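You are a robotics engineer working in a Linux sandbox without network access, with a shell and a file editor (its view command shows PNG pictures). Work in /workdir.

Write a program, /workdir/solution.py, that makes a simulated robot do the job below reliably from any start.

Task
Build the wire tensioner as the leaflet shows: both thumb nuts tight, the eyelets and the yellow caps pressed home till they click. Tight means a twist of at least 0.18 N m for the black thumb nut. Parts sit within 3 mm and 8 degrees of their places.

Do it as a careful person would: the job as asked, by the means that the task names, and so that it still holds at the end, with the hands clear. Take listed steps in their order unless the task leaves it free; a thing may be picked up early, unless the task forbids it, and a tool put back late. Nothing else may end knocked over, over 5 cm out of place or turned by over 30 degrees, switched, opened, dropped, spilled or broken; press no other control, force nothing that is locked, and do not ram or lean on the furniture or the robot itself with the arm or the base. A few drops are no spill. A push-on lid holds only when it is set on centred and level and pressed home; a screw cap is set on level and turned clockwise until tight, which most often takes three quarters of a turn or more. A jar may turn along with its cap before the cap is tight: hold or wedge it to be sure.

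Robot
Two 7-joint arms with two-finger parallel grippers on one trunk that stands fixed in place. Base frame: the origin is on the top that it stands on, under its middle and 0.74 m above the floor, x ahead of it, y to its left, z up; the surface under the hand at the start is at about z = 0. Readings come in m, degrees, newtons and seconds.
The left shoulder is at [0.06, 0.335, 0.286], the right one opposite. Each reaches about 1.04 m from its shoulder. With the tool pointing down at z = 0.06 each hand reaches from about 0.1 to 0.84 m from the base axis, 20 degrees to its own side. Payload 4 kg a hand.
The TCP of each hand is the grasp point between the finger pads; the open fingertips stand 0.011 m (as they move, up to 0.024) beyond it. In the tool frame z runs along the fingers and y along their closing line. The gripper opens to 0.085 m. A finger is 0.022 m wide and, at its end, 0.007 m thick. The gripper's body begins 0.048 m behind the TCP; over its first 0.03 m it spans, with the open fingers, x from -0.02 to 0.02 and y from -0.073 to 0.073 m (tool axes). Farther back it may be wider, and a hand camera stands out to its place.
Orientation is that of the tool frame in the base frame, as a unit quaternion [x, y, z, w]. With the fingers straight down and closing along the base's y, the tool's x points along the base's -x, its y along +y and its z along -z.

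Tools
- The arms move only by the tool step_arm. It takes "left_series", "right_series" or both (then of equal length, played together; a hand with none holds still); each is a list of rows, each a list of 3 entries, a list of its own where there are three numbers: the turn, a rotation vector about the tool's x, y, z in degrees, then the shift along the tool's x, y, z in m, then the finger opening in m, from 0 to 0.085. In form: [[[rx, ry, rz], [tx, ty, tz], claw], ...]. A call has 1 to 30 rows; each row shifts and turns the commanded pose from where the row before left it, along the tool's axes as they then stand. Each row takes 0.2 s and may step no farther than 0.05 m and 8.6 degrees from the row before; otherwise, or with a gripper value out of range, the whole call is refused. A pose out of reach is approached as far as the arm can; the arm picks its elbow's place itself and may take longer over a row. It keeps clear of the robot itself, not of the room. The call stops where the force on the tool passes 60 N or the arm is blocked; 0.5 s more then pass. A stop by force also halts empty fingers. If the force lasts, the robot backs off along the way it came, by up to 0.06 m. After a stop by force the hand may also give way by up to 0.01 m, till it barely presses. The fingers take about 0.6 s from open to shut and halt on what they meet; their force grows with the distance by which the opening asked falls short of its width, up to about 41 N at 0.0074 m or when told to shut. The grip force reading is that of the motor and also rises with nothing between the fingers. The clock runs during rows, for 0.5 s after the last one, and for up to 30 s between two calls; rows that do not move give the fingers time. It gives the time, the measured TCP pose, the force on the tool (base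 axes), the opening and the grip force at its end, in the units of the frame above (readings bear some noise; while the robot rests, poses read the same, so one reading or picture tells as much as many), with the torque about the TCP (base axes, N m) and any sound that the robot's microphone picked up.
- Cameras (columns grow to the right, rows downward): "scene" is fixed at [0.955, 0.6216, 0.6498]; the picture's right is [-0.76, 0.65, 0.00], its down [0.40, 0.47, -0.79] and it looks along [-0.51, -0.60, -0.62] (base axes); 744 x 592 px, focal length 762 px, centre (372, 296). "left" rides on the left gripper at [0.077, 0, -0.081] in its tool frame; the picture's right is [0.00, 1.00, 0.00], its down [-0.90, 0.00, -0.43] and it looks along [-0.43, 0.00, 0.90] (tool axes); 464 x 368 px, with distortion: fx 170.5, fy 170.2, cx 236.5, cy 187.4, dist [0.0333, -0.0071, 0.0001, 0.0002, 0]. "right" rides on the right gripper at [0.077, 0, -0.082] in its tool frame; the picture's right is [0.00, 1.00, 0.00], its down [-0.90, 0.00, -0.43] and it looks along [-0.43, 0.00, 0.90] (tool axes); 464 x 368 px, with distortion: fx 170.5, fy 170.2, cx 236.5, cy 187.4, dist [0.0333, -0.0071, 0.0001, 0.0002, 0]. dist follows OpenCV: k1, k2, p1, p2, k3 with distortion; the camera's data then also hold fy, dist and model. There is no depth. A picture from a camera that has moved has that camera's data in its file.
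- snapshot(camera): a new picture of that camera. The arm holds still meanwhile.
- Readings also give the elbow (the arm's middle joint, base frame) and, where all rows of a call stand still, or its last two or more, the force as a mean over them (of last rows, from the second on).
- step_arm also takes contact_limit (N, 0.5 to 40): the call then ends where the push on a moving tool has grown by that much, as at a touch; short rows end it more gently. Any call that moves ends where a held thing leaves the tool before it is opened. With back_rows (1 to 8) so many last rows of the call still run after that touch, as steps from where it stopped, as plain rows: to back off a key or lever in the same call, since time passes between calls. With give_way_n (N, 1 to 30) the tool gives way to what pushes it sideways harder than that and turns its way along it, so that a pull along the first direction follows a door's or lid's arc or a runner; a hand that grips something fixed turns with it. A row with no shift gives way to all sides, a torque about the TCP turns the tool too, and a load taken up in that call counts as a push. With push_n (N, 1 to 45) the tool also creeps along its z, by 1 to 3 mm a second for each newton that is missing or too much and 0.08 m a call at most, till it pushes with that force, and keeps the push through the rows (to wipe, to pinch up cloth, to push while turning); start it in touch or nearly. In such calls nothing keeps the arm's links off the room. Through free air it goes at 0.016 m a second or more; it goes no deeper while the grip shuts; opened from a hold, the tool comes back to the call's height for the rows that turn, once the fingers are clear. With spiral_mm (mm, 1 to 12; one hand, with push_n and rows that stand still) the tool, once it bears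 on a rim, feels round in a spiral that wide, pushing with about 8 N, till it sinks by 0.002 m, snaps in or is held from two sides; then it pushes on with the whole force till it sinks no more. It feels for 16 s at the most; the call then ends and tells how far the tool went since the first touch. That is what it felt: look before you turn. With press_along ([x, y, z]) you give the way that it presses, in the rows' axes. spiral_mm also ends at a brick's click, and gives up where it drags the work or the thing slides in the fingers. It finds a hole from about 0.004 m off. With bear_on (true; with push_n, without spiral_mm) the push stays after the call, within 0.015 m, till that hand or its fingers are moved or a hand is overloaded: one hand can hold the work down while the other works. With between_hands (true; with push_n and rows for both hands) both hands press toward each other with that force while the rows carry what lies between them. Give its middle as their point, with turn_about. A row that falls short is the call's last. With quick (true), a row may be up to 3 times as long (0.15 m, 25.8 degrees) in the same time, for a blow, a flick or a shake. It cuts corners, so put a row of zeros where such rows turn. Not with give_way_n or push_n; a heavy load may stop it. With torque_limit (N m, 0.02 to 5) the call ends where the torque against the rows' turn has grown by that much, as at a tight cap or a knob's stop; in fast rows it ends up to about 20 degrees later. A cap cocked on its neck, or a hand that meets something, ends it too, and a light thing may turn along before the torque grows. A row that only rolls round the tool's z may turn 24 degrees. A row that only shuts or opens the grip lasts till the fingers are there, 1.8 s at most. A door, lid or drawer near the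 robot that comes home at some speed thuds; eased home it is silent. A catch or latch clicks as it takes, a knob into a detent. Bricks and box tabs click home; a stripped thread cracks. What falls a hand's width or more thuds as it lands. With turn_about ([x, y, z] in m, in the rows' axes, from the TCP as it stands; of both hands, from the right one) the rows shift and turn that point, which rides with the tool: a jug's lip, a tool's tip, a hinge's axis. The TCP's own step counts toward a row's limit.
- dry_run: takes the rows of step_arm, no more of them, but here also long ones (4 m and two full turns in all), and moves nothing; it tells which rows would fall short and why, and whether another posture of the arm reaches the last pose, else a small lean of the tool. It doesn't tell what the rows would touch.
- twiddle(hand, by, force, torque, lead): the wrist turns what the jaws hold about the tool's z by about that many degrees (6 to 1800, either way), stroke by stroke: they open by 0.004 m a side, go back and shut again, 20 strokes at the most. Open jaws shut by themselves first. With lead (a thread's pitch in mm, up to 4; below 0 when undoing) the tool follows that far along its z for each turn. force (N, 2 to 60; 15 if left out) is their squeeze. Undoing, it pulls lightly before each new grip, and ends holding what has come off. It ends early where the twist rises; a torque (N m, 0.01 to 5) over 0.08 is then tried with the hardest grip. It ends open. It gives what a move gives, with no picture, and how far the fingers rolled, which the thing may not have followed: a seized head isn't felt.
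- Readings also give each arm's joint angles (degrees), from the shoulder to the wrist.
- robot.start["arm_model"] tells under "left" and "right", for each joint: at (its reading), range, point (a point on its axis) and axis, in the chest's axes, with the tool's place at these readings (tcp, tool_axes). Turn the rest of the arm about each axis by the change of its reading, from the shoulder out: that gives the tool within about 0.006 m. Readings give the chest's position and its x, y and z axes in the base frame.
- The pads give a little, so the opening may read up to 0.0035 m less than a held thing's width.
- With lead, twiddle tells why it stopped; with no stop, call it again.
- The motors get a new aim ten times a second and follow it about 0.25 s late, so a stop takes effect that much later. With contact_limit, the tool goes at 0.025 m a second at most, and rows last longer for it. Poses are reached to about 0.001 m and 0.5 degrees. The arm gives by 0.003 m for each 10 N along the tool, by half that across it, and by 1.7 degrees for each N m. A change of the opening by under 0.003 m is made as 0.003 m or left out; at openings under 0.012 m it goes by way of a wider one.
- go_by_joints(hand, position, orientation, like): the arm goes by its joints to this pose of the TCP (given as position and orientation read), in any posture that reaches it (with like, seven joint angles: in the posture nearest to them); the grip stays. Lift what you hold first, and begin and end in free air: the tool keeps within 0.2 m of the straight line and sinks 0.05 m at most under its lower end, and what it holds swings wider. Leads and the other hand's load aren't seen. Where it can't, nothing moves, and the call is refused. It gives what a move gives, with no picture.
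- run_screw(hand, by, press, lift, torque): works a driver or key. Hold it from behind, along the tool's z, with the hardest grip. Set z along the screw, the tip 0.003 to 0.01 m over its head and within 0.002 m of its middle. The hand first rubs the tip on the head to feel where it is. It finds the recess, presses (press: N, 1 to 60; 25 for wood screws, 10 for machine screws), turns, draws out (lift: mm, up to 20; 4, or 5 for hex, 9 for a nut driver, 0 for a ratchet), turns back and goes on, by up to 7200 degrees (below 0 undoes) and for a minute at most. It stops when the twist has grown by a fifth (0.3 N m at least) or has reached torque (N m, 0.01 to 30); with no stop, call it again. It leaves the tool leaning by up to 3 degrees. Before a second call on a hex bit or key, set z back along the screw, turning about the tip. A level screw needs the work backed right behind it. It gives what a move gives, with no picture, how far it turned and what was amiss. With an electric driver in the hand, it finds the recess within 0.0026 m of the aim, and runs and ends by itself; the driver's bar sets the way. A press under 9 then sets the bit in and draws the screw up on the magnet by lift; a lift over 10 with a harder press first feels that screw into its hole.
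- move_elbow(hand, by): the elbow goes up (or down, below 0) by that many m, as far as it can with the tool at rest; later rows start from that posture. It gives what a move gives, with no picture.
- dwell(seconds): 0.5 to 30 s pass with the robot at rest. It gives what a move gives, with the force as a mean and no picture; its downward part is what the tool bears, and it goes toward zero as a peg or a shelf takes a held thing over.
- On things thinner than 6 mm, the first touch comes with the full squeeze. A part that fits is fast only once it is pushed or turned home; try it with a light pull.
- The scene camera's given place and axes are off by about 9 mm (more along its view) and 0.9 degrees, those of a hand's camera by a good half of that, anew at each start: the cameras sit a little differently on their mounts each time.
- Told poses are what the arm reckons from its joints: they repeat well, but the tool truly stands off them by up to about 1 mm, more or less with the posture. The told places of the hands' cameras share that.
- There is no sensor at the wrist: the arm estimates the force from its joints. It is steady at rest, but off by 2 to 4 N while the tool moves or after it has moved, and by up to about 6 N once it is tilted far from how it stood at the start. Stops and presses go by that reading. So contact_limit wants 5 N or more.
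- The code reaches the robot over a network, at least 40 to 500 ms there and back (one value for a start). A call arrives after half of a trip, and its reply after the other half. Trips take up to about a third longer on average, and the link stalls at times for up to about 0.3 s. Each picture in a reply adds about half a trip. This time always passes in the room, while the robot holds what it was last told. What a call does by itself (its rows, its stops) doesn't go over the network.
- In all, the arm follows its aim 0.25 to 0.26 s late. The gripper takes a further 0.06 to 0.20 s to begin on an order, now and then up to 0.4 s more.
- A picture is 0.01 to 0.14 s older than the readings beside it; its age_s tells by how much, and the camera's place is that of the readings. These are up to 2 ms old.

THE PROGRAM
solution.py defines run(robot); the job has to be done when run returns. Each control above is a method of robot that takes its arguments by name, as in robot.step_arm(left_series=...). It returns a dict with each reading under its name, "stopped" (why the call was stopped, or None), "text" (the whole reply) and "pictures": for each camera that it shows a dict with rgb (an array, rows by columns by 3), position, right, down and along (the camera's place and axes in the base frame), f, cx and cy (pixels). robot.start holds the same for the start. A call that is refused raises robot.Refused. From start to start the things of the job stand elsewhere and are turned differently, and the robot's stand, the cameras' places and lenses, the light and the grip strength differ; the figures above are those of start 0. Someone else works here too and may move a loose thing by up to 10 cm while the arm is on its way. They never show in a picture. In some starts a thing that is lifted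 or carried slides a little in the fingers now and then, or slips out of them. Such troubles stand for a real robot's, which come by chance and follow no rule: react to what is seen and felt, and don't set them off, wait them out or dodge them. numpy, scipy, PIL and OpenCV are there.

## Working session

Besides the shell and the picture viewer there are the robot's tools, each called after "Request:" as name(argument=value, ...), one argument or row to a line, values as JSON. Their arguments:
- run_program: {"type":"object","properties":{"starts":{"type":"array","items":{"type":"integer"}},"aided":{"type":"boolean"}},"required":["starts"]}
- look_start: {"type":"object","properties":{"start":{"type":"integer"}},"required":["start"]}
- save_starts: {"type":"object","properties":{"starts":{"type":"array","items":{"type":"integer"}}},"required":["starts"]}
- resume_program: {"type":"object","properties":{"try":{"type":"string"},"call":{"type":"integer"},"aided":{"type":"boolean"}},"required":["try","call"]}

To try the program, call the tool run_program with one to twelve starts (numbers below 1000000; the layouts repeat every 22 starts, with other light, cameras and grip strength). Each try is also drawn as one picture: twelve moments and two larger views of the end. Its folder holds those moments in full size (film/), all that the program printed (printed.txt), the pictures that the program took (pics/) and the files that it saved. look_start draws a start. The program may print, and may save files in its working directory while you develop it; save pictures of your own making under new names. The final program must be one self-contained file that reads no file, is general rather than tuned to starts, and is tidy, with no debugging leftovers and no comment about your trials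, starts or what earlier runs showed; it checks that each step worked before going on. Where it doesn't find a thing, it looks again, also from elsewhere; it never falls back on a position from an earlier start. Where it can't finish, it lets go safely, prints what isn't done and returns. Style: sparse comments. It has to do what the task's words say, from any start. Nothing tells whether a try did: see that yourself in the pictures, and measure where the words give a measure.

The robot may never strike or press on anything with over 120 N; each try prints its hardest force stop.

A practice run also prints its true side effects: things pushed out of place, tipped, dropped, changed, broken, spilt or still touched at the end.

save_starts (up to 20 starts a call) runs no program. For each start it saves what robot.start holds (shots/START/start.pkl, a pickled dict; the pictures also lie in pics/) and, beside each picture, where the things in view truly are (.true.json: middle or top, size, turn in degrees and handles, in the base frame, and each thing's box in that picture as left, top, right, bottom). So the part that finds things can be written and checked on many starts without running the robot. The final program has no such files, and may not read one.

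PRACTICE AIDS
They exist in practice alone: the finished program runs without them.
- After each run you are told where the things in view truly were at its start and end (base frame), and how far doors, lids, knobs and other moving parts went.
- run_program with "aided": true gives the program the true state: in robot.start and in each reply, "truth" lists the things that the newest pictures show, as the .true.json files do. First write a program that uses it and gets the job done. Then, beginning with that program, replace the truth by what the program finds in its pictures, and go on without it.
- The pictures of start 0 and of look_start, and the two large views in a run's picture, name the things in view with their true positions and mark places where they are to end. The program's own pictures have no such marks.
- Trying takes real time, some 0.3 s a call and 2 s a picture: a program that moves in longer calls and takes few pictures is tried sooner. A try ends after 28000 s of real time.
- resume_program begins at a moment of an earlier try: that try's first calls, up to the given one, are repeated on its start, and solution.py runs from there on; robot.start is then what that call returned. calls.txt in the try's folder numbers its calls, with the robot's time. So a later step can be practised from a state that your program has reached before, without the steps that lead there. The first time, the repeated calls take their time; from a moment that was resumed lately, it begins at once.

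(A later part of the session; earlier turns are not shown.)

```bash
cd /workdir; cat src/a_geometry.py src/b_vision.py
```

```text
"""Builds the wire tensioner: finds the plate and the parts with the cameras and fits them in the leaflet's order."""
from collections import Counter
from contextlib import suppress
from dataclasses import dataclass
from itertools import chain as concatenated, product

import cv2
import numpy as np
from numpy.linalg import inv, norm
from scipy.ndimage import binary_fill_holes
from scipy.spatial import Delaunay
from scipy.spatial.transform import Rotation

MM = 1e-3
cv2.setNumThreads(1)


class Retry(Exception):
    """An attempt went wrong in a way that a fresh one may mend."""


# ---------------------------------------------------------------- frames and solids

def frame(x=0., y=0., z=0., yaw=0., pitch=0., roll=0.):
    x, y, z, yaw, pitch, roll = np.broadcast_arrays(x, y, z, yaw, pitch, roll)
    angles = np.stack([yaw, pitch, roll], -1).reshape(-1, 3)
    T = np.tile(np.eye(4), x.shape + (1, 1))
    T[..., :3, :3] = Rotation.from_euler('ZYX', angles, degrees=True).as_matrix().reshape(x.shape + (3, 3))
    T[..., :3, 3] = np.stack([x, y, z], -1)
    return T


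def frame_from(position, axes):
    T = frame(*position)
    T[:3, :3] = Rotation.from_matrix(np.transpose(axes)).as_matrix()
    return T


def tool_frame(x, y, z, heading, tilt):
    """Fingers down, camera toward `heading`; a positive `tilt` swings the fingers that way."""
    return frame(x, y, z, heading, -np.asarray(tilt), 180.)


def nudge(twist):
    T = np.eye(4)
    T[:3, :3], T[:3, 3] = cv2.Rodrigues(np.asarray(twist[3:], float))[0], twist[:3]
    return T


def raised(T, dz):
    T = T.copy()
    T[..., 2, 3] += dz
    return T


def carry(T, points):
    return points @ np.swapaxes(T[..., :3, :3], -1, -2) + T[..., None, :3, 3]


def turn(A, B):
    """Rotation vector from A to B in A's axes, in degrees."""
    return Rotation.from_matrix(np.swapaxes(A[..., :3, :3], -1, -2) @ B[..., :3, :3]).as_rotvec(degrees=True)


def gap(A, B):
    return norm(A[..., :3, 3] - B[..., :3, 3], axis=-1)


def between(A, B, share):
    return A @ nudge(np.r_[(inv(A) @ B)[:3, 3], np.radians(turn(A, B))] * share)


def yaw_of(T):
    return np.degrees(np.arctan2(T[..., 1, 0], T[..., 0, 0]))


def grid(*axes):
    return [a.ravel() for a in np.meshgrid(*axes)]


def block(x, y, length, width, bottom, top):
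    """Prisms are (x, y, half length, half width, corner radius, bottom, top); given in mm."""
    return np.array([x, y, length / 2, width / 2, 0, bottom, top]) * MM


def cylinder(x, y, radius, bottom, top):
    return np.array([x, y, 0, 0, radius, bottom, top]) * MM


def distance(prism, points):
    x, y, half_length, half_width, radius, bottom, top = prism.astype(points.dtype)
    a, b = abs(points[..., 0] - x) - half_length, abs(points[..., 1] - y) - half_width
    side = np.sqrt(np.maximum(a, 0) ** 2 + np.maximum(b, 0) ** 2) + np.minimum(np.maximum(a, b), 0) - radius
    end = np.maximum(bottom - points[..., 2], points[..., 2] - top)
    return np.sqrt(np.maximum(side, 0) ** 2 + np.maximum(end, 0) ** 2) + np.minimum(np.maximum(side, end), 0)


def distance_to(solids, points):
    """Distance of each point from the nearest of the solids, each (pose, prisms, margin)."""
    flat = points.reshape(-1, 3).astype(np.float32)
    nearest = np.ones(len(flat), np.float32)
    for pose, prisms, margin in solids:
        local = np.asfortranarray(carry(inv(pose).astype(np.float32), flat))
        for prism in prisms:
            nearest = np.minimum(nearest, distance(prism, local) - np.float32(margin))
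    return nearest.reshape(points.shape[:-1])


def rim(prism, tone, count=32):
    """Samples of a prism's top edge: point, outward normal, height of the side, colour step inward."""
    x, y, half_length, half_width, radius, bottom, top = prism
    if radius:
        angle = np.arange(count) * 2 * np.pi / count
        normals = np.c_[np.cos(angle), np.sin(angle)]
        points = radius * normals
    else:
        points, normals = [], []
        for normal in np.array([(1, 0), (0, 1), (-1, 0), (0, -1)]):
            half = np.array([half_length, half_width])
            along = normal[::-1] * half
            n = max(2, round(count * norm(along) / half.sum() / 2))
            points += [normal * half + along * t for t in np.linspace(-1, 1, n + 2)[1:-1]]
            normals += [normal] * n
    ones = np.ones((len(points), 1))
    return np.c_[np.add(points, (x, y)), top * ones, normals, 0 * ones, (top - bottom) * ones, ones * tone]


def ring(x, y, radius, height, tone, count=32):
    return rim(cylinder(x, y, radius, height, height), tone, count)


def silhouette(prisms, tone, count=32):
    edges = []
    for prism in prisms:
        edge = rim(prism, tone, count)
        beside = edge[:, :3] + (edge[:, 3:6] - (0, 0, 1)) * .3 * MM
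        edges.append(edge[np.all([distance(other, beside) > 0 for other in prisms], axis=0)])
    return np.vstack(edges)


# ---------------------------------------------------------------- grips

def tip_length(opening):
    """How far the fingertips stand beyond the TCP."""
    return np.sqrt(.057 ** 2 - (opening / 2 - .006) ** 2) - .033


@dataclass
class Grip:
    """The tool's pose in a part's frame, and the width between the fingers there."""
    pose: np.ndarray
    width: float
    penalty: float

    @property
    def opening(self):
        return self.width + 13 * MM


def grips(width, tilts=(0,), headings=(0,), x=0., floor=1.7, penalty=0.):
    """Grips round the upright line through `x`, the pads' lowest corner at `floor`; given in mm."""
    found = []
    for heading, tilt in zip(*grid(headings, tilts)):
        sine, cosine = np.sin(np.radians(tilt)), np.cos(np.radians(tilt))
        tips = frame(x * MM, yaw=heading) @ tool_frame(13 * MM * sine * cosine, 0, (floor + 11 * abs(sine)) * MM, 0, tilt)
        found.append(Grip(tips @ frame(z=-tip_length(width * MM)), width * MM, penalty + (tilt / 50) ** 2))
    return found


def pushes(top):
    """Shut fingertips flat on a part's top, or, where the hand has to lean, their lowest edge on its middle."""
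    leaning = [grips(1, [tilt], x=x, floor=top, penalty=10.)[0] for tilt, x in ((-20, -6.2), (20, 6.2), (35, 2.9))]
    return grips(1, floor=top) + leaning


# ---------------------------------------------------------------- the parts (mm), each lying on z = 0

ON_GROUND, LIGHT, STEEL, DARK = (1, -.7, -.3), (1, 0, 0), (1, -.4, -.2), (-.7, -.3, 0)
BLUE_ON_GREEN, WHITE_ON_BLUE, WHITE_ON_RED = (0, -1, 1), (.6, .4, 0), (0, .5, .5)
TILTS = (-30, -15, 0, 15, 25, 35, 45, 55)


@dataclass
class Kind:
    """`turns` leave the part looking the same; it is fitted in a `fitting` grip and may be moved in a `moving` one."""
    colour: str
    length: float
    width: float
    prisms: list
    outline: np.ndarray
    turns: np.ndarray
    fitting: list
    moving: list

    @property
    def height(self):
        return self.prisms[0][6]

    @property
    def is_round(self):
        return self.length == self.width


def round_kind(colour, diameter, height, tone, floor=1.7):
    moving = grips(diameter, TILTS, floor=floor) + grips(diameter, headings=(0, 180), x=6.5, floor=floor, penalty=1.)
    return Kind(colour, diameter, diameter, [cylinder(0, 0, diameter / 2, 0, height)],
                ring(0, 0, diameter / 2, height, tone), frame(yaw=np.arange(0, 360, 15)),
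                grips(diameter, floor=floor), moving)


def eyelet_kind():
    prisms = [block(-4, 0, 32, 22, .5, 12.5), block(16, 0, 8, 11, 4, 9)]
    outline = np.vstack([silhouette(prisms[:1], ON_GROUND), silhouette(prisms, ON_GROUND, 10)[-6:],
                         ring(-10, 0, 7, 13, WHITE_ON_RED, 16)])
    # The fingers point toward the tongue, so that a quarter turn brings it down with the hand still above the plate.
    fitting = (grips(22, (45, 50, 55, 58), x=-4, penalty=-1.) + grips(22, (-30, -35, -40), [180], x=-6))
    moving = (grips(22, TILTS, (0, 180), x=-4) + grips(40, TILTS, (90, 270), penalty=.5)
              + grips(22, (0, 15), (0, 180), x=-4, floor=9, penalty=2.5))
    return Kind('red', 32, 22, prisms, outline, frame(z=np.array([0, 13 * MM]), roll=[0, 180]), fitting, moving)


def lever_kind():
    body = [block(1, 0, 85, 16, 0, 8), cylinder(-41.5, 0, 10, 0, 10), cylinder(LEVER_PIN, 0, 8, 0, 11)]
    outline = np.vstack([silhouette(body, ON_GROUND, 28), ring(-41.5, 0, 3.5, 10, DARK, 12),
                         ring(-11.5, 0, 3.2, 8, DARK, 12)])
    moving = [grip for x in (-17, 0, 20) for grip in grips(16, TILTS, (0, 180), x=x, penalty=abs(x) / 100)]
    moving += grips(6, TILTS, range(0, 360, 30), x=LEVER_PIN, floor=13.5, penalty=2.)
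    return Kind('orange', 103, 16, body + [cylinder(LEVER_PIN, 0, 3, 0, 32)], outline, frame()[None],
                grips(16, headings=(0, 180), x=-18), moving)


LEVER_PIN, THREAD_PITCH = 43.5, 1.
KINDS = {
    'eyelet': eyelet_kind(),
    'disc': round_kind('plain', 36, 8, STEEL),
    'pad': round_kind('plain', 36, 10, LIGHT, floor=2.5),
    'wheel': round_kind('plain', 56, 16, LIGHT),
    'nut': round_kind('plain', 26, 16, ON_GROUND),
    'lever': lever_kind(),
    'pulley': round_kind('pink', 32, 12, LIGHT),
    'cap': round_kind('yellow', 16, 14, LIGHT),
}
LOOKALIKE, CLICKING = ('disc', 'pad'), ('eyelet', 'cap')

# A toppled cap is taken leaning one way and put down leaning the other. Where that can't stand it up at once,
# it is handled as if it lay otherwise.
KINDS['cap'].moving += grips(16, [50], x=-6.4, floor=1) + grips(16, [-40], x=7.7, floor=1)
TUMBLES = frame(0, 0, 7 * MM, *grid(range(0, 360, 30), (0, 90, 180, 270))) @ frame(z=-9 * MM)

PLATE_TOP = 12 * MM
POST_A, POST_B, POST_C, PIVOT, STOP_PIN = (-75, -35), (-12, 30), (30, -42), (62, 45), (79.2, 20.4)
PLATE = [block(0, 0, 300, 150, 0, 12), cylinder(*POST_A, 3, 0, 58.5), cylinder(*POST_B, 5, 0, 38.5),
         cylinder(*POST_C, 3, 0, 34), cylinder(*PIVOT, 3, 0, 30), cylinder(*STOP_PIN, 2.5, 0, 20)]
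LABELS = [block(-95, 58, 85, 14.3, 12, 12), block(-132, -60, 16.3, 10.6, 12, 12), block(108, 66, 22.6, 10.6, 12, 12)]
PLATE_OUTLINE = np.vstack([rim(PLATE[0], BLUE_ON_GREEN, 120)]
                          + [rim(label, WHITE_ON_BLUE, n) for label, n in zip(LABELS, (36, 12, 12))])

LEAFLET_WIDTH, LEAFLET_DEPTH, LEAFLET_FACE, LEAFLET_SLOPE = 420, 193, 323, 55


@dataclass(eq=False)
class Step:
    """`seat` is the part's final pose on the plate or the lever; it meets its post `entry` above that
    and comes to rest `rest` above it, before it is pressed or screwed home."""
    name: str
    kind: str
    seat: np.ndarray
    entry: float
    rest: float = 0.
    on_lever: bool = False


def on_post(name, kind, post, bottom, tip, rest=0., on_lever=False):
    return Step(name, kind, frame(post[0] * MM, post[1] * MM, bottom * MM), (tip - bottom) * MM, rest * MM, on_lever)


def in_slot(name, x, y):
    return Step(name, 'eyelet', frame((x - 6.5) * MM, y * MM, 23 * MM, pitch=90), 9 * MM, 4 * MM)


LEVER_SEAT = frame(PIVOT[0] * MM, PIVOT[1] * MM, PLATE_TOP, -55) @ frame(41.5 * MM)
STEPS = [
    in_slot('eyelet in the IN slot', -132, -35),
    in_slot('eyelet in the OUT slot', 132, 50),
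    on_post('lower steel disc', 'disc', POST_A, 14, 58.5),
    on_post('lower pad', 'pad', POST_A, 22, 58.5),
    on_post('upper pad', 'pad', POST_A, 32, 58.5),
    on_post('upper steel disc', 'disc', POST_A, 42, 58.5),
    on_post('tension wheel', 'wheel', POST_B, 14, 38.5),
    on_post('thumb nut over the discs', 'nut', POST_A, 50, 58.5, 6),
    on_post('thumb nut over the wheel', 'nut', POST_B, 30, 38.5, 6),
    Step('dancer arm', 'lever', LEVER_SEAT, 18 * MM),
    on_post('pulley on the plate', 'pulley', POST_C, 14, 34),
    on_post('pulley on the dancer arm', 'pulley', (LEVER_PIN, 0), 11, 32, on_lever=True),
    on_post('cap over the plate pulley', 'cap', POST_C, 26, 34, 1.6),
    on_post('cap on the pivot', 'cap', PIVOT, 22, 30, 1.6),
    on_post('cap on the dancer arm', 'cap', (LEVER_PIN, 0), 23, 32, 1.6, on_lever=True),
]

# ---------------------------------------------------------------- vision

def shrunk(mask, size):
    return cv2.erode(mask.astype(np.uint8), np.ones((size, size), np.uint8)) > 0


class View:
    """One picture with its camera, sorted into table, plate, coloured things and black, grey or white ones.
    `mount` corrects the camera's told place."""

    def __init__(self, picture, mount=None):
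        self.image = np.asarray(picture['rgb'], np.float32)
        self.told = frame_from(picture['position'], [picture['right'], picture['down'], picture['along']])
        self.focal = np.array([picture['f'], picture.get('fy', picture['f'])])
        self.centre = np.array([picture['cx'], picture['cy']])
        self.lens = np.array(picture.get('dist', np.zeros(5)), float)
        self.size = np.array(self.image.shape[1::-1])
        self.remount(np.zeros(6) if mount is None else mount)
        r, g, b = cv2.split(cv2.GaussianBlur(self.image, (0, 0), .6))
        tinted = .8 * np.maximum(g, b) - r > 8
        self.green, self.blue = tinted & (g > b), tinted & (b > 1.2 * g)
        self.ground = self.green | self.blue
        self.warm = ~tinted & ((r - g > .12 * r + 8) | (g - b > .35 * g + 15) | (r - g > 18) & (b > g + 4))
        self.plain = ~tinted & ~self.warm

    def remount(self, mount):
        self.pose = self.told @ nudge(mount)
        self.eye = self.pose[:3, 3]

    def project(self, points, pose=None):
        local = carry(inv(self.pose if pose is None else pose), points)
        x, y = np.moveaxis(local[..., :2] / np.maximum(local[..., 2:], 1e-6), -1, 0)
        k1, k2, p1, p2 = self.lens[:4]
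        r2 = x * x + y * y
        radial = 1 + k1 * r2 + k2 * r2 * r2
        bent = np.stack([x * radial + 2 * p1 * x * y + p2 * (r2 + 2 * x * x),
                         y * radial + p1 * (r2 + 2 * y * y) + 2 * p2 * x * y], -1)
        return np.where(r2[..., None] < 4.5, bent * self.focal + self.centre, -1e4)

    def shows(self, pixels, border=2):
        return ((pixels > border) & (pixels < self.size - 1 - border)).all(-1)

    def on_plane(self, pixels, z):
        matrix = np.array([[self.focal[0], 0, self.centre[0]], [0, self.focal[1], self.centre[1]], [0, 0, 1]])
        flat = cv2.undistortPoints(np.asarray(pixels, float).reshape(-1, 1, 2), matrix, self.lens)[:, 0]
        rays = np.c_[flat, np.ones(len(flat))] @ self.pose[:3, :3].T
        return self.eye + rays * (z - self.eye[2]) / np.minimum(rays[:, 2:], -1e-3)

    def read(self, image, points):
        """The image's values where the points appear, and whether they do."""
        pixels = self.project(points)
        column, row = np.clip(pixels.round().astype(int), 0, self.size - 1).T
        return image[row, column], self.shows(pixels)

    def shape(self, prisms, pose):
        """The pixels that a part covers."""
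        shape = np.zeros(self.ground.shape, np.uint8)
        for prism in prisms:
            top = rim(prism, LIGHT)[:, :3]
            pixels = self.project(carry(pose, np.vstack([top, top - (0, 0, prism[6] - prism[5])])))
< truncated lines 360-381 >
...-4 * normals) - pixels) * across).sum(1, keepdims=True))
        offsets = np.arange(-reach - 1.5, reach + 1.51, .25)
        lines = (pixels[:, None] + offsets[:, None] * across[:, None]).astype(np.float32)
        profile = cv2.remap(self.image, lines[..., 0], lines[..., 1], cv2.INTER_CUBIC)
        steps = profile[:, :-8] - profile[:, 8:]
        steps = norm(steps, axis=2) if any_tone else (steps * outline[:, None, 7:]).sum(2)
        peak = steps.argmax(1)
        inner = np.clip(peak, 2, steps.shape[1] - 3)
        before, at, after = (steps[np.arange(len(steps)), inner + k] for k in (-2, 0, 2))
        offset = offsets[4:-4][inner] + .25 * (before - after) / np.minimum(before - 2 * at + after, -1e-6)
        weight = (peak == inner) * (at > 14) * np.where(facing & (outline[:, 6] > 0), .5, 1.)
        seen = self.shows(pixels, reach + 2)
        return local[seen], (pixels + offset[:, None] * across)[seen], across[seen], weight[seen]


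def fit(views, outline, pose, reaches, free=(0, 1, 5), calibrate=False, any_tone=False):
    """Slides and turns `pose` in its own plane till the outline lies on the pictures' edges.
    Returns the pose, the share of the outline that was found there and, if asked, the cameras' mount."""
    free = list(free) + (list(range(6, 12)) if calibrate else [])
    state = np.zeros(12)
    stiffness = np.array([30, 30, 30, 3, 3, 3] * 2)[free]

    def misfit(values):
        placed = pose @ nudge(values[:6])
        if calibrate:
            for view in views:
                view.remount(values[6:])
        return np.concatenate([((view.project(carry(placed, points)) - found) * across).sum(1)
                               for view, (points, found, across, _) in zip(views, edges)])

    for reach in reaches:
        edges = [view.edges(outline, pose @ nudge(state[:6]), reach, any_tone) for view in views]
        weight = np.concatenate([edge[3] for edge in edges])
        errors = misfit(state)
        slopes = np.array([(misfit(state + 1e-5 * np.eye(12)[k]) - errors) / 1e-5 for k in free])
        change = np.zeros(len(free))
        for _ in range(6):
            pull = slopes * weight / (1 + ((errors + change @ slopes) / max(.3, reach / 3 - .3)) ** 2)
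            change = -np.linalg.solve(pull @ slopes.T + np.diag(stiffness ** 2), pull @ errors)
        state[free] += change
        errors = misfit(state)
    support = ((weight > 0) & (abs(errors) < .7)).sum() / max(len(weight), len(outline) / 2)
    return (pose @ nudge(state[:6]), support) + ((state[6:],) if calibrate else ())


def best_match(views, tests, layers, turns):
    """Tries a flat pose everywhere on the table. `tests` gives two masks of a view; a layer is (height, points,
    evidence), where `evidence` turns the numbers of views that pass each test at a place into a score."""
    cell, pad = 8 * MM, 48
    xs, ys = np.arange(-.4, 1.4, cell), np.arange(-.9, .9, cell)
    x, y = grid(xs, ys)
    counts = {height: np.zeros((2, len(x)), np.float32) for height, _, _ in layers}
    for view in views:
        masks = np.dstack(tests(view))
        for height in counts:
            values, seen = view.read(masks, np.c_[x, y, np.full(len(x), height)])
            counts[height] += values.T * seen
    maps = [np.pad(evidence(*counts[height]).astype(np.float32).reshape(len(ys), -1), pad)
            for height, _, evidence in layers]
    best_score, best_pose = -np.inf, None
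    for yaw in turns:
        score = 0
        for layer, (_, points, _) in zip(maps, layers):
            for i, j in (points @ frame(yaw=yaw)[:2, :2].T / cell).round().astype(int) + pad:
                score = score + layer[j:j + len(ys), i:i + len(xs)]
        k = score.argmax()
        if score.flat[k] > best_score:
            best_score, best_pose = score.flat[k], frame(x[k], y[k], 0, yaw)
    return best_pose, best_score / sum(len(points) for _, points, _ in layers)


def patch(xs, ys):
    return np.c_[tuple(grid(xs, ys))] * MM


ON_PLATE = patch(np.linspace(-138, 138, 10), np.linspace(-63, 63, 5))
OFF_PLATE = np.vstack([patch(np.linspace(-140, 140, 10), [-88, 88]), patch([-163, 163], np.linspace(-65, 65, 5))])


def find_plate(views):
    """The plate's rough pose, up to half a turn, or None."""
    layers = [(PLATE_TOP, ON_PLATE, lambda green, blue: np.sign(blue - green)),
              (PLATE_TOP, OFF_PLATE, lambda green, blue: np.sign(green - blue))]
    pose, score = best_match(views, lambda view: (view.green, view.blue), layers, np.arange(0, 180, 3))
    return pose if score > .25 else None


def plate_has_left(view, plate):
    def showing(mask, points, height=PLATE_TOP):
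        points = carry(plate, np.c_[points, np.full(len(points), height)])
        values, seen = view.read(mask, points)
        return values & seen & (norm(points - view.eye, axis=1) < min(.45, 2.5 * view.eye[2]))

    right = showing(view.blue, ON_PLATE).sum() + showing(view.green, OFF_PLATE).sum()
    wrong = showing(view.green, ON_PLATE).sum() + (showing(view.blue, OFF_PLATE) & showing(view.blue, OFF_PLATE, 0)).sum()
    return wrong > 3 + .06 * right


def find_leaflet(views):
    """The middle of the stand's front edge, x pointing to its back, or None. No ray through its face
    can have reached the table, and the table shows in front of it and on both sides."""
    def tests(view):
        blue = cv2.blur(view.blue.astype(np.float32), (25, 25))
        light = view.image[..., 2] > 90
        paper = cv2.blur((view.plain & light).astype(np.float32), (25, 25))
        return view.green | view.blue & (paper < .03), light & (paper > .1) & (blue > .02)

    half, slope = LEAFLET_WIDTH / 2, np.radians(LEAFLET_SLOPE)
    across = np.linspace(12 - half, half - 12, 12)
    layers = [(0., patch([-12, -30], across), lambda free, printed: np.sign(free) - .3)]
    for up in (12, 60, 140, 220):
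        back, height = up * np.cos(slope), round(up * np.sin(slope)) * MM
        layers += [(height, patch([back], across), lambda free, printed: np.where(free, -2, np.sign(printed))),
                   (height, patch([back - 8, back + 8], [-half - 14, half + 14]), lambda free, printed: np.sign(free))]
    pose, score = best_match(views, tests, layers, np.arange(0, 360, 4))
    if score < .3:
        return None
    foot = rim(block(20, 0, 40, LEAFLET_WIDTH, 0, 0), LIGHT, 120)
    foot[:, 2] = foot[:, 0] * np.tan(slope)
    near = [view for view in views if gap(view.pose, pose) < .7]
    return fit(near, foot[foot[:, 3] <= 0], pose, (10, 6, 3, 2))[0] if near else pose


@dataclass(eq=False)
class Thing:
    """A loose part, or with no kind anything else that lies on the table."""
    kind: str
    colour: str
    pose: np.ndarray
    prisms: list
    seen_from: float
    whiteness: float
    support: float = 0.
    felt: bool = False
    doubt: float = 0.

    @property
    def stands(self):
        return self.pose[2, 2] > .9

    @property
    def middle(self):
        return carry(self.pose, np.array([[0, 0, self.prisms[0][6] / 2]]))[0]

    @property
    def is_raised(self):
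        return self.pose[2, 3] > PLATE_TOP / 3

    def covers(self, other):
        inside = distance_to([(self.pose, self.prisms, 0)], raised(other.pose, 4 * MM)[:3, 3]) < 0
        alike = self.colour == other.colour
        reach = .75 * KINDS[other.kind].length if alike and other.kind and other.colour != 'plain' else 0
        return gap(self.pose, other.pose) < max(16, reach) * MM or inside and alike

    def merge(self, new):
        """Keeps the better of two sightings."""
        if self.kind and not new.kind:
            better = new.seen_from < min(.8 * self.seen_from, .25)
        else:
            better = new.seen_from < max(1.15 * self.seen_from, .3) or new.kind and not self.kind
        if better:
            if not (self.felt and new.kind in LOOKALIKE):
                self.kind, self.prisms = new.kind, new.prisms
            self.colour, self.pose, self.seen_from, self.support = new.colour, new.pose, new.seen_from, new.support
        self.whiteness = min(self.whiteness, new.whiteness)
        return self


def colour_of(pixels):
    r, g, b = np.moveaxis(pixels, -1, 0)
    hue = (g - b) / np.maximum(r - b, 1)
    return np.select([hue > .62, hue > .22, g < .55 * r], ['yellow', 'orange', 'red'], 'pink')


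def match(view, name, place, whiteness):
    """The part whose outline fits best about a place, or None. A pad passes for a disc."""
    kind, found = KINDS[name], []
    if name == 'pad' or kind.colour == 'plain' and (whiteness > .42 if name == 'nut' else whiteness < .28):
        return None
    for yaw in [-yaw_of(place)] if kind.is_round else range(0, 360, 30 if name == 'eyelet' else 90):
        start = place @ frame(yaw=yaw) @ frame(4 * MM * (name == 'eyelet'))
        pose, support = fit([view], kind.outline, start, (4, 3, 2, 1.5), (0, 1) if kind.is_round else (0, 1, 5))
        if support > (.5 if kind.colour == 'plain' else .15) and gap(pose, start) < 12 * MM:
            found.append(Thing(name, kind.colour, pose, kind.prisms, gap(place, view.pose), whiteness, support))
    return best_of(found)


def best_of(things):
    return max(filter(None, things), key=lambda thing: thing.support, default=None)


def identify(view, colour, whiteness, contour, ground):
    """The thing that a blob shows, by the outline that fits it best."""
    corners = view.on_plane(contour, ground + 6 * MM)[:, :2]
    (x, y), sides, angle = cv2.minAreaRect((corners / MM).astype(np.float32))
    pose = frame(x * MM, y * MM, ground, angle)
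    away = gap(pose, view.pose)
    if away > .75 or view.eye[2] < .4 * away:
        return None
    blur = 3 * away / view.focal[0] / MM
    slant = norm(pose[:2, 3] - view.eye[:2]) / view.eye[2]
    found = []
    for name, kind in KINDS.items():
        spread = blur + slant * kind.height / MM
        if (kind.colour == colour and .7 * kind.length - blur < max(sides) < 1.25 * kind.length + spread
                and .7 * kind.width - blur < min(sides) < 1.3 * kind.width + spread):
            found.append(match(view, name, pose, whiteness))
    if min(sides) > 10 + blur and max(sides) < 190:
        found.append(Thing(None, colour, pose, [block(0, 0, *sides, 0, 22 if max(sides) > 70 else 14)], away, whiteness))
    return best_of(found)


def sight(view, ground_at, known=()):
    """All things that stand out whole against the table or the plate, once the known ones are cut away."""
    rest = shrunk(~np.any([view.shape(thing.prisms, thing.pose) for thing in known], axis=0), 5) if known else True
    things = []
    for mask, is_warm in ((view.warm & rest, True), (view.plain & shrunk(~view.warm, 3) & rest, False)):
        contours, tree = cv2.findContours(mask.astype(np.uint8), cv2.RETR_CCOMP, cv2.CHAIN_APPROX_NONE)
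        for contour, links in zip(contours, tree[0] if contours else ()):
            if links[3] >= 0 or not 8 <= len(contour) < 900 or not view.shows(contour).all():
                continue
            blob = cv2.drawContours(np.zeros(mask.shape, np.uint8), [contour], 0, 1, -1) > 0
            ground = ground_at(view.on_plane(contour.mean(0), PLATE_TOP)[0])
            if (view.ground if ground else view.green)[shrunk(~blob, 5) > shrunk(~blob, 11)].mean() < .4:
                continue
            pixels = view.image[blob & mask]
            chroma = pixels[:, 0] - pixels[:, 1:].min(1)
            colour = str(colour_of(pixels[chroma >= np.median(chroma)].mean(0))) if is_warm else 'plain'
            things.append(identify(view, colour, view.whiteness(blob & mask), contour, ground))
    return list(filter(None, things))


def seek(view, name, ground_at):
    """Parts of one kind near the camera, also where they touch other things or lie on them."""
    name = 'disc' if name in LOOKALIKE else name
    kind, span = KINDS[name], np.arange(-250, 250) * MM
    x, y = grid(span, span)
    points = np.c_[x, y, 0 * x] + (*view.eye[:2], kind.height + 6 * MM)
    family = view.plain if kind.colour == 'plain' else view.warm
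    mask = family if kind.colour == 'plain' else family & (colour_of(view.image) == kind.colour)
    flat = binary_fill_holes(np.all(view.read(mask, points), axis=0).reshape(len(span), -1))
    cores = cv2.distanceTransform(flat.astype(np.uint8), cv2.DIST_L2, 5) > .38 * kind.width
    things = []
    for contour in cv2.findContours(cores.astype(np.uint8), cv2.RETR_EXTERNAL, cv2.CHAIN_APPROX_NONE)[0]:
        middle, sides, angle = cv2.minAreaRect(contour)
        if min(sides) > .6 * kind.width:
            continue
        pixel = view.project(points[0] + np.r_[middle, 0] * MM)
        ground, best = ground_at(view.on_plane(pixel, PLATE_TOP)[0]), None
        for z in ground + np.array([0, 6, 12, 18]) * MM:
            place = frame(*view.on_plane(pixel, z + kind.height)[0, :2], z, angle)
            shape = view.shape(kind.prisms, place)
            thing = family[shape].mean() > .5 and match(view, name, place, view.whiteness(shape))
            if thing and thing.support > (best.support + .2 if best else .45):
                best = thing
        things.append(best)
    return list(filter(None, things))



def drawn_cap(view, pose, pixel):
    """A cap's shading and silhouette in the 41 by 41 pixels round a pixel."""
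    top, bottom, hole = (((view.project(carry(pose, ring(0, 0, radius, z, LIGHT)[:, :3])) - pixel + 20.5) * 5).astype(np.int32)
                         for radius, z in ((8, 14), (8, 0), (3, 0)))
    side, end = (.7, 1.) if abs(pose[2, 2]) > .5 else (1., .75)
    faces = [(bottom, end), (hole, .45 * end)] if (view.eye - pose[:3, 3]) @ pose[:3, 2] < 0 else [(top, end)]
    drawing = np.zeros((205, 205, 2), np.float32)
    for face, shade in [(cv2.convexHull(np.vstack([top, bottom])), side)] + faces:
        cv2.fillConvexPoly(drawing, face, (shade, 1))
    return cv2.split(cv2.GaussianBlur(drawing, (0, 0), 3.5)[2::5, 2::5])


def toppled_cap(view, cap, ground):
    """The pose of a cap that lies on its side or stands on its head; None if it stands as it should."""
    def crop(image):
        return cv2.getRectSubPix(image.astype(np.float32), (41, 41), tuple(pixel))

    yellow = view.warm & (colour_of(view.image) == 'yellow') & view.shape([cylinder(0, 0, 16, 0, 16)], cap.pose)
    if yellow.sum() < 50:
        return None
    pixel = np.argwhere(yellow).mean(0)[::-1]
    red, usable = crop(view.image[..., 0]), crop(~shrunk(~yellow, 5) | view.ground & ~shrunk(~yellow, 13)) > .5
    lies = frame(*view.on_plane(pixel, ground + 8 * MM)[0], [0, 0, *range(0, 360, 6)], [0, 180] + [90] * 60)
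    lies = lies @ frame(z=-7 * MM)
    errors = []
    for pose in lies:
        shaded, whole = drawn_cap(view, pose, pixel)
        terms = np.dstack([shaded, 1 - whole, *np.gradient(shaded), np.hypot(*np.gradient(whole)), cv2.Laplacian(shaded, -1)])
        errors.append(norm(terms[usable] @ np.linalg.lstsq(terms[usable], red[usable], rcond=None)[0] - red[usable]))
    return lies[np.argmin(errors)] if min(errors) < .9 * errors[0] else None
```

```bash
cd /workdir; sed -n 55,90p src/b_vision.py; cat src/c_arm.py src/d_bench.py
```

```text
    def shape(self, prisms, pose):
        """The pixels that a part covers."""
        shape = np.zeros(self.ground.shape, np.uint8)
        for prism in prisms:
            top = rim(prism, LIGHT)[:, :3]
            pixels = self.project(carry(pose, np.vstack([top, top - (0, 0, prism[6] - prism[5])])))
            cv2.fillConvexPoly(shape, cv2.convexHull(pixels.round().astype(np.int32)), 1)
        return shape > 0

    def margin(self, kind, pose):
        """The pixels just inside the contour of a part."""
        shape = self.shape(kind.prisms, pose)
        return (shape > shrunk(shape, 17)) & shrunk(self.plain if kind.colour == 'plain' else self.warm, 5)

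    def whiteness(self, mask):
        table = np.median(self.image[self.green][:, 1]) if self.green.any() else 140.
        return np.percentile(self.image[mask][:, 0], 70) / min(255, 1.7 * table)

    def edges(self, outline, pose, reach, any_tone=False):
        """For each outline sample in view: its point, the edge found across it, the edge's normal, a weight."""
        normals = outline[:, 3:6] @ pose[:3, :3].T
        facing = ((self.eye - carry(pose, outline[:, :3])) * normals).sum(1) > 0
        local = outline[:, :3] - np.outer(facing * outline[:, 6], (0, 0, 1))
        points = carry(pose, local)
        pixels = self.project(points)
        along = self.project(points + 1e-4 * np.cross(pose[:3, 2], normals)) - pixels
        across = along[:, ::-1] * (1, -1) / (norm(along, axis=1, keepdims=True) + 1e-12)
        across *= np.sign(((self.project(points + 1e-4 * normals) - pixels) * across).sum(1, keepdims=True))
        offsets = np.arange(-reach - 1.5, reach + 1.51, .25)
        lines = (pixels[:, None] + offsets[:, None] * across[:, None]).astype(np.float32)
        profile = cv2.remap(self.image, lines[..., 0], lines[..., 1], cv2.INTER_CUBIC)
        steps = profile[:, :-8] - profile[:, 8:]
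        steps = norm(steps, axis=2) if any_tone else (steps * outline[:, None, 7:]).sum(2)
        peak = steps.argmax(1)
        inner = np.clip(peak, 2, steps.shape[1] - 3)
        before, at, after = (steps[np.arange(len(steps)), inner + k] for k in (-2, 0, 2))

# ---------------------------------------------------------------- the arms

class Chain:
    """An arm's joints (radians), from the robot's own description of them. Works on whole arrays of postures."""
    MIDDLE = np.radians([0, 45, 0, 80, 0, 60, 0])
    LEEWAY = np.radians([150, 70, 90, 61, 140, 50, 156])

    def __init__(self, model, chest):
        self.zero = np.radians(model['at'])
        self.limits = np.radians(model['range']).T
        self.points = carry(chest, np.array(model['point']))
        self.axes = np.array(model['axis']) @ chest[:3, :3].T
        self.axes /= norm(self.axes, axis=1, keepdims=True)
        self.crosses = np.array([np.cross(np.eye(3), axis) for axis in self.axes])
        self.tool = chest @ frame_from(model['tcp'], model['tool_axes'])
        self.shoulder = self.points[1]
        limbs = np.diff([*self.points[1::2], self.tool[:3, 3]], axis=0)
        self.lengths = norm(limbs, axis=1)
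        self.signs = np.ones(7)
        self.signs[::2] = np.sign((self.axes[::2] * np.vstack([(0, 0, 1), limbs])).sum(1))
        self.flange = self.tool[:3, :3]
        for axis, angle in zip('zyzyzyz', self.zero * self.signs):
            self.flange = Rotation.from_euler(axis, -angle).as_matrix() @ self.flange

    def forward(self, q):
        """The tool's pose, and each joint's point and axis."""
        T = np.tile(np.eye(4), (len(q), 1, 1))
        points, axes = np.empty((2, len(q), 7, 3))
        for i, cross in enumerate(self.crosses):
            angle = (q[:, i] - self.zero[i])[:, None, None]
            points[:, i], axes[:, i] = T[:, :3, :3] @ self.points[i] + T[:, :3, 3], T[:, :3, :3] @ self.axes[i]
            T[:, :3, :3] = T[:, :3, :3] @ (np.eye(3) + np.sin(angle) * cross + (1 - np.cos(angle)) * cross @ cross)
            T[:, :3, 3] = points[:, i] - T[:, :3, :3] @ self.points[i]
        return T @ self.tool, points, axes

    def settle(self, q, goals, rounds=4):
        """The least change of the postures that reaches the poses; NaN where it doesn't."""
        for _ in range(rounds):
            T, points, axes = self.forward(q)
            rotation = Rotation.from_matrix(goals[..., :3, :3] @ T[:, :3, :3].transpose(0, 2, 1)).as_rotvec()
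            error = np.c_[goals[..., :3, 3] - T[:, :3, 3], rotation]
            slopes = np.dstack([np.cross(axes, T[:, None, :3, 3] - points), axes])
            change = slopes @ np.linalg.solve(slopes.transpose(0, 2, 1) @ slopes + 1e-5 * np.eye(6), error[..., None])
            q = q + change[..., 0].clip(-.4, .4)
        return np.where(norm(error, axis=1, keepdims=True) < 3e-3, q, np.nan)

    def posture(self, goals):
        """The postures with the elbow up."""
        upper, fore, hand = self.lengths
        x, y, z = (goals[:, :3, 3] - hand * goals[:, :3, 2] - self.shoulder).T
        bend = np.arccos(np.clip((x * x + y * y + z * z - upper ** 2 - fore ** 2) / (2 * upper * fore), -1, .99))
        lean = np.arctan2(np.hypot(x, y), z) - np.arctan2(fore * np.sin(bend), upper + fore * np.cos(bend))
        swing = np.arctan2(y, x)
        forearm = Rotation.from_euler('ZY', np.c_[swing, lean + bend]).as_matrix()
        W = forearm.transpose(0, 2, 1) @ goals[:, :3, :3] @ self.flange.T
        wrist = np.c_[np.arctan2(W[:, 1, 2], W[:, 0, 2]), np.arccos(W[:, 2, 2].clip(-1, 1)),
                      np.arctan2(W[:, 2, 1], -W[:, 2, 0])]
        return self.settle(np.c_[swing, lean, 0 * swing, bend, wrist] * self.signs, goals)

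    def strain(self, q):
        """How awkward each posture is; infinite near a joint's end or with the wrist stretched out."""
        used = abs(q - self.MIDDLE) / self.LEEWAY
        strain = (used ** 4).sum(1) + .5 * used[:, 6] ** 2 + 4 * np.exp(-(q[:, 5] / .45) ** 2)
        return np.where((used < 1).all(1), strain, np.inf)

    def follow(self, q, poses):
        """The postures through which the robot takes the arm along the poses, or None where it can't."""
        trail = [q]
        for pose in poses:
            q = self.settle(q[None], pose, 3)[0]
            within = (abs(q) < np.maximum(self.limits[1] - .06, abs(trail[-1]) + .002)).all()
            if not within or q[5] < min(.14, trail[0][5] - .05):
                return None
            trail.append(q)
        return np.array(trail[1:])

    def spheres(self, q, hand):
        """Centres and radii of spheres that cover the hand and the limbs."""
        T, points, _ = self.forward(q)
        shoulder, elbow, wrist = points[:, 1:2], points[:, 3:4], points[:, 5:6]
        upper, fore = np.linspace(.35, 1, 5)[:, None], np.linspace(.2, 1, 5)[:, None]
        centres = np.hstack([carry(T, hand[:, :3]), shoulder + upper * (elbow - shoulder), elbow + fore * (wrist - elbow)])
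        return centres, np.r_[hand[:, 3], [.065] * 5, [.056] * 5]

    def solids(self, q):
        T, points, _ = self.forward(q[None])
        solids = [(T[0], [cylinder(0, 0, 48, -360, -130), block(24, 0, 160, 150, -190, 25)], 20 * MM)]
        for start, (x, y, z), length in zip(points[0, 1::2], np.diff(points[0, 1::2], axis=0), self.lengths):
            limb = frame(*start, *np.degrees([np.arctan2(y, x), np.arctan2(np.hypot(x, y), z)]))
            solids.append((limb, [cylinder(0, 0, 55, -45, length / MM + 50)], 15 * MM))
        return solids


def hand_spheres(opening):
    """Rows of x, y, z and radius in the tool's frame."""
    half, tip = opening / 2 / MM, tip_length(opening) / MM
    side = ([(x, half + 3.5, tip - 3.5, 3.5) for x in (-8, 0, 8)]
            + [(x, half + 7, tip - z, 7) for x in (-5, 5) for z in (12, 22, 32)]
            + [(x, half + 15, tip - 46, 14) for x in (-7, 7)]
            + [(0, 32 + half / 2, -52, 22), (0, 50, -80, 25), (42, 20, -165, 38)])
    middle = [(0, 0, -68, 24), (-36, 0, -97, 27), (0, 0, -112, 44), (50, 0, -100, 24), (84, 0, -95, 28),
              (0, 0, -160, 51), (0, 0, -210, 51), (0, 0, -260, 51)]
    return np.vstack([side, np.multiply(side, (1, -1, 1, 1)), middle]) * MM


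def line(start, goal, stride=40 * MM):
    count = int(np.ceil(max(gap(start, goal) / stride, norm(turn(start, goal)) / 7.5, 1)))
    return [between(start, goal, k / count) for k in range(1, count + 1)]


def aloft(pose):
    return raised(pose, max(.22 - pose[2, 3], 0))


@dataclass
class Load:
    """A part in the hand: its pose in the tool's frame, and pixels that it covered when it was taken."""
    kind: str
    grip: Grip
    pose: np.ndarray
    opening: float
    pixels: np.ndarray = None


class Arm:
    """`pose` is where the tool is measured to be, `aim` where the rows so far have sent it."""

    def __init__(self, robot, side):
        self.robot, self.side = robot, side
        start = robot.start
        self.chain = Chain(start['arm_model'][side], frame_from(start['chest position'], start['chest axes']))
        self.mount = np.zeros(6)
        self.load = self.parking = None
        self.clicked = False
        self.read(start)
        self.claw = min(self.opening, .085)
        self.first_view = View(start['pictures'][side])
        self.camera = inv(self.pose) @ self.first_view.told

    def read(self, reply):
        axes = Rotation.from_quat(reply[self.side + '_orientation']).as_matrix().T
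        self.pose = self.aim = frame_from(reply[self.side + '_position'], axes)
        self.joints = np.radians(reply[self.side + '_joint angles'])
        self.force, self.opening = np.array(reply[self.side + '_ft_force']), reply[self.side + '_opening']
        self.stopped = reply.get('stopped')
        heard = ' '.join(text for text in reply.get('text', '').splitlines() if text.startswith('heard'))
        if 'snap' in heard or 'pop' in heard:
            self.clicked = heard.rfind('snap') > heard.rfind('pop')

    def call(self, control, **arguments):
        try:
            reply = getattr(self.robot, control)(**arguments)
        except self.robot.Refused as refusal:
            raise Retry(f'{control} was refused: {refusal}') from None
        self.read(reply)
        return reply

    def view(self):
        return View(self.robot.snapshot(camera=self.side)['pictures'][self.side], self.mount)

    def held_in(self, view):
        """The kind of the held part and its pose when the picture was taken, in a list."""
        return [(self.load.kind, view.told @ inv(self.camera) @ self.load.pose)] if self.load else []

    def rows(self, poses):
        return [[turn(a, b).round(5).tolist(), (inv(a) @ b)[:3, 3].round(7).tolist(), self.claw]
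                for a, b in zip([self.aim, *poses], poses)]

    def play(self, poses, **options):
        rows = self.rows(poses)
        for first in range(0, len(rows), 30):
            self.call('step_arm', **{self.side + '_series': rows[first:first + 30]}, **options)
            if self.stopped:
                break
        else:
            self.aim = poses[-1]
        if self.has_lost_load():
            raise Retry(f'the {self.load.kind} slipped out of the fingers')

    def has_lost_load(self):
        return self.load and self.opening < .6 * self.load.opening

    def allows(self, poses):
        rows = self.rows(poses[::-(len(poses) // 31 + 1)][::-1])
        return 'short' not in self.robot.dry_run(**{self.side + '_series': rows})['text']

    def is_at(self, goal, within=2.5 * MM):
        return gap(self.pose, goal) < within and norm(turn(self.pose, goal)) < 1.5

    def move(self, goal, within=2.5 * MM):
        """Goes straight through free air, and mends what it misses."""
        for _ in range(3):
            self.play(line(self.aim, goal))
            self.aim = between(self.aim, self.pose, .6 if self.is_at(goal) else 1)
            if self.stopped or self.is_at(goal, within):
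                break
        if self.stopped or not self.is_at(goal):
            raise Retry(f'the {self.side} hand did not get there: {self.stopped or "out of reach"}')

    def feel(self, goal):
        """Goes slowly toward the goal, as far as the first touch."""
        start = self.aim
        self.play(line(start, goal, 3 * MM), contact_limit=6)
        if self.stopped:
            way = goal[:3, 3] - start[:3, 3]
            self.aim = between(start, goal, (self.pose - start)[:3, 3] @ way / (way @ way))

    def dab(self, place):
        """Hops to above the place and presses lightly on it; returns how far below it the tool got."""
        above = raised(place, 3 * MM)
        clear = raised(self.aim, above[2, 3] - self.aim[2, 3])
        self.play([clear, clear, above, above, raised(place, -4 * MM)])
        return place[2, 3] - self.pose[2, 3]

    def search(self, place, depth, dabs):
        """Dabs ever farther round the place till the held part sinks that deep, then lets the hole centre it."""
        for k in range(dabs):
            x, y = .8 * MM * np.sqrt(k) * np.array([np.cos(2.4 * k), np.sin(2.4 * k)])
            if self.dab(frame(x, y) @ place) > depth:
                self.play([frame(*(self.pose - self.aim)[:3, 3] - (0, 0, 3 * MM)) @ self.aim])
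                return True
        return False

    def press(self, force, floor):
        """Pushes down, giving way sideways, till something clicks home; then eases off without pulling."""
        start = self.force
        for _ in range(24):
            if self.clicked or self.force[2] > force or self.pose[2, 3] < floor:
                break
            sideways = np.clip(.2 * (self.force - start)[:2], -.8, .8)
            self.play([frame(*sideways * MM, -2 * MM) @ self.aim])
            if self.stopped:
                return
        self.play([raised(self.aim, max(self.pose[2, 3] - self.aim[2, 3] - MM, 0))])

    def set_claw(self, claw):
        self.claw = claw
        self.play([self.aim])

    def let_go(self):
        opening, self.load = self.load.grip.opening, None
        self.set_claw(opening)

    def hand(self):
        """Spheres round the hand and what it holds."""
        if not self.load:
            return hand_spheres(max(self.opening, self.claw))
        kind = KINDS[self.load.kind]
        points = kind.outline[::3, :3] * (1, 1, .5)
        radii = np.full(len(points), kind.height / 2 + 2 * MM)
        return np.vstack([hand_spheres(self.load.grip.width), np.c_[carry(self.load.pose, points), radii]])

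    def lift_elbow(self):
        upright = self.chain.posture(self.pose[None])[0]
        elbows = self.chain.forward(np.array([self.joints, upright]))[1][:, 3]
        if norm(elbows[0] - elbows[1]) > .07:
            self.call('move_elbow', hand=self.side, by=.2)

    def swing(self, posture):
        """Goes by the joints, well above the table."""
        goal = self.chain.forward(posture[None])[0][0]
        self.move(aloft(self.pose))
        self.call('go_by_joints', hand=self.side, position=goal[:3, 3].tolist(), like=np.degrees(posture).tolist(),
                  orientation=Rotation.from_matrix(goal[:3, :3]).as_quat().tolist())

    def unwind(self):
        """Takes the usual posture where the arm stands twisted."""
        upright = self.chain.posture(aloft(self.pose)[None])[0]
        upright[6] = np.clip(upright[6] + 2 * np.pi * np.round((self.joints[6] - upright[6]) / 2 / np.pi), -2.7, 2.7)
        if np.isfinite(upright).all() and abs(self.joints - upright)[:6].max() > np.radians(70):
            self.swing(upright)

    def path(self, postures):
        """Tool poses, a row apart, as the joints go straight from one posture to the next."""
        poses = []
        for a, b in zip(postures, postures[1:]):
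            fine = self.chain.forward(np.linspace(a, b, 300))[0]
            fine[:, 2, 3] = np.maximum(fine[:, 2, 3], np.linspace(fine[0, 2, 3], fine[-1, 2, 3], 300))
            rows = np.cumsum(np.maximum(gap(fine[:-1], fine[1:]) / .04, norm(turn(fine[:-1], fine[1:]), axis=1) / 7))
            marks = np.linspace(0, rows[-1], int(rows[-1]) + 2)[1:]
            poses += poses[-1:] + list(fine[1:][np.searchsorted(rows, marks - 1e-9)])
        return poses

    def paced(self, poses, postures):
        """More rows wherever a joint would have to hurry, for the robot would swing the elbow out instead."""
        counts = np.ceil(np.degrees(abs(np.diff(postures, axis=0))).max(1) / 8.5).astype(int).clip(1)
        return [between(a, b, k / n) for a, b, n in zip([self.aim, *poses], poses, counts) for k in range(1, n + 1)]


# ---------------------------------------------------------------- what is known of the table

ARM_BASES = np.array([(.06, .335), (.06, -.335)])
ROBOT = [(frame(), [cylinder(0, 0, 48, 0, 110), block(-22, 0, 176, 60, 82, 108)], 6 * MM),
         (frame(-.015, 0, .1, pitch=-15.7), [cylinder(0, 0, 26, 0, 650)], 15 * MM),
         (frame(), [cylinder(*base / MM, 47, 0, 300) for base in ARM_BASES], 12 * MM)]


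class Bench:
    def __init__(self):
        self.plate = self.leaflet = self.sought = None
        self.lever = LEVER_SEAT
        self.things, self.fitted = [], []
        self.slack = 0.
        x, y = grid(np.arange(-.2, 1.08, .025), np.arange(-.7, .71, .025))
        self.cells = np.c_[x, y, 0 * x]
        self.unseen = np.ones(len(x))
        self.bare = np.zeros(len(x), bool)
        self.footholds = list(ARM_BASES)

    def seat(self, step):
        base = self.plate @ self.lever if step.on_lever else self.plate
        return base @ (self.lever if step.kind == 'lever' else step.seat)

    def fixtures(self):
        """The robot's own body, the leaflet and the wall behind it."""
        if self.leaflet is None:
            return ROBOT
        face = self.leaflet @ frame(pitch=-LEAFLET_SLOPE)
        wall = frame(yaw=90 * round(yaw_of(self.leaflet) / 90))
        wall = wall @ frame(max(self.leaflet[:2, 3] @ wall[:2, 0] + LEAFLET_DEPTH * MM, (ARM_BASES @ wall[:2, 0]).max() + .11))
        return ROBOT + [(face, [block(LEAFLET_FACE / 2, 0, LEAFLET_FACE, LEAFLET_WIDTH, -5, 0)], 12 * MM - self.slack),
                        (self.leaflet, [block(LEAFLET_DEPTH / 2, 0, LEAFLET_DEPTH, LEAFLET_WIDTH, 0, 4)], 8 * MM - self.slack),
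                        (wall, [block(1000, 0, 2000, 6000, -100, 3000)], 10 * MM)]

    def solids(self, without=None):
        """Everything to keep clear of; `slack` comes off the margins where a part is hemmed in."""
        solids = [(thing.pose, thing.prisms, MM + .008 * thing.seen_from - self.slack)
                  for thing in self.things if thing is not without]
        if self.plate is not None:
            solids += [(self.plate, PLATE, .5 * MM)]
            solids += [(self.seat(step), KINDS[step.kind].prisms, 0) for step in self.fitted]
        return solids + self.fixtures()

    def ground_at(self, point):
        on_plate = self.plate is not None and distance_to([(self.plate, PLATE[:1], 0)], point * (1, 1, 0)) < 3 * MM
        return PLATE_TOP if on_plate else 0.

    def is_loose(self, thing, view, held):
        """Whether a sighting is neither of the plate's own, nor of the robot's, nor of a held or fitted part."""
        is_sought = self.wanted(self.sought) and thing.kind == ('disc' if self.sought == 'pad' else self.sought)
        if distance_to(self.fixtures(), thing.pose[:3, 3]) < 0 or thing.is_raised and not is_sought:
            return False
        ray = np.linspace(raised(thing.pose, thing.prisms[0][6] / 2)[:3, 3], view.eye, 120)
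        parts = held + [(step.kind, self.seat(step)) for step in self.fitted]
        alike = [(pose, KINDS[kind].prisms, 0) for kind, pose in parts if KINDS[kind].colour == thing.colour or not thing.kind]
        return distance_to(alike, ray).min() > (6 if thing.is_raised else 2) * MM

    def sightings(self, view, held):
        """The loose things in a picture; a part that has gone missing is also sought where it touches others."""
        things = sight(view, self.ground_at)
        if self.wanted(self.sought):
            touching = [new for new in seek(view, self.sought, self.ground_at)
                        if not any(thing.kind and thing.covers(new) for thing in things)]
            things = sight(view, self.ground_at, touching) + touching
        things = [thing for thing in things if thing.kind or not any(part.kind and part.covers(thing) for part in things)]
        return [thing for thing in things if self.is_loose(thing, view, held)]

    def note(self, view, held):
        """Brings the list of things up to date; returns those that the picture shows."""
        shown = []
        for new in self.sightings(view, held):
            same = [old for old in self.things if old not in shown and old.covers(new)]
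            if same:
                new = min(same, key=lambda old: gap(old.pose, new.pose)).merge(new)
            else:
                self.things.append(new)
            shown.append(new)

        def bare(points, size):
            values, seen = view.read(shrunk(view.ground, size), points)
            seen &= norm(points - view.eye, axis=-1) < min(.55, 1.9 * view.eye[2])
            return values & seen, seen

        def is_stale(old):
            return (bare(raised(old.pose, 5 * MM)[None, :3, 3], 7)[0][0]
                    or any(new.kind and new.seen_from < .3 and old.covers(new) for new in shown))

        empty, seen = bare(self.cells, 11)
        self.unseen *= np.where(empty, 0, np.where(seen, .6, 1))
        self.bare |= empty
        self.things = [thing for thing in self.things if thing in shown or not is_stale(thing)]
        self.sort_lookalikes()
        return shown

    def wanted(self, kind):
        return sum(step.kind == kind and step not in self.fitted for step in STEPS)

    def of_kind(self, kind):
        return [thing for thing in self.things if thing.kind == kind]

    def sort_lookalikes(self):
        """Steel looks darker than a pad from some side or other; the grip tells for sure."""
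        unsure = sorted((thing for thing in self.things if thing.kind in LOOKALIKE and not thing.felt),
                        key=lambda thing: thing.whiteness)
        discs = self.wanted('disc') - sum(thing.felt for thing in self.of_kind('disc'))
        pads = self.wanted('pad') - sum(thing.felt for thing in self.of_kind('pad'))
        for i, thing in enumerate(unsure):
            whole = len(unsure) >= discs + pads or min(discs, pads) <= 0
            thing.kind = 'disc' if (i < discs if whole else thing.whiteness < .9) else 'pad'
            thing.prisms = KINDS[thing.kind].prisms

    def lies_free(self, thing):
        feet = carry(thing.pose, KINDS[thing.kind].outline[:, :3] * (1, 1, 0))
        return thing.support > .55 and thing.stands and distance_to(self.solids(thing)[:-len(self.fixtures())], feet).min() > 0

    def free_spots(self, radius):
        """Places seen bare, with that much room, between things that are known to stand on the table."""
        cells = self.cells[self.bare]
        cells = cells[Delaunay(self.footholds).find_simplex(cells[:, :2]) >= 0]
        room = distance_to(self.solids(), cells + (0, 0, 5 * MM))
        return cells[room > min(radius, room.max() - 10 * MM)]
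```

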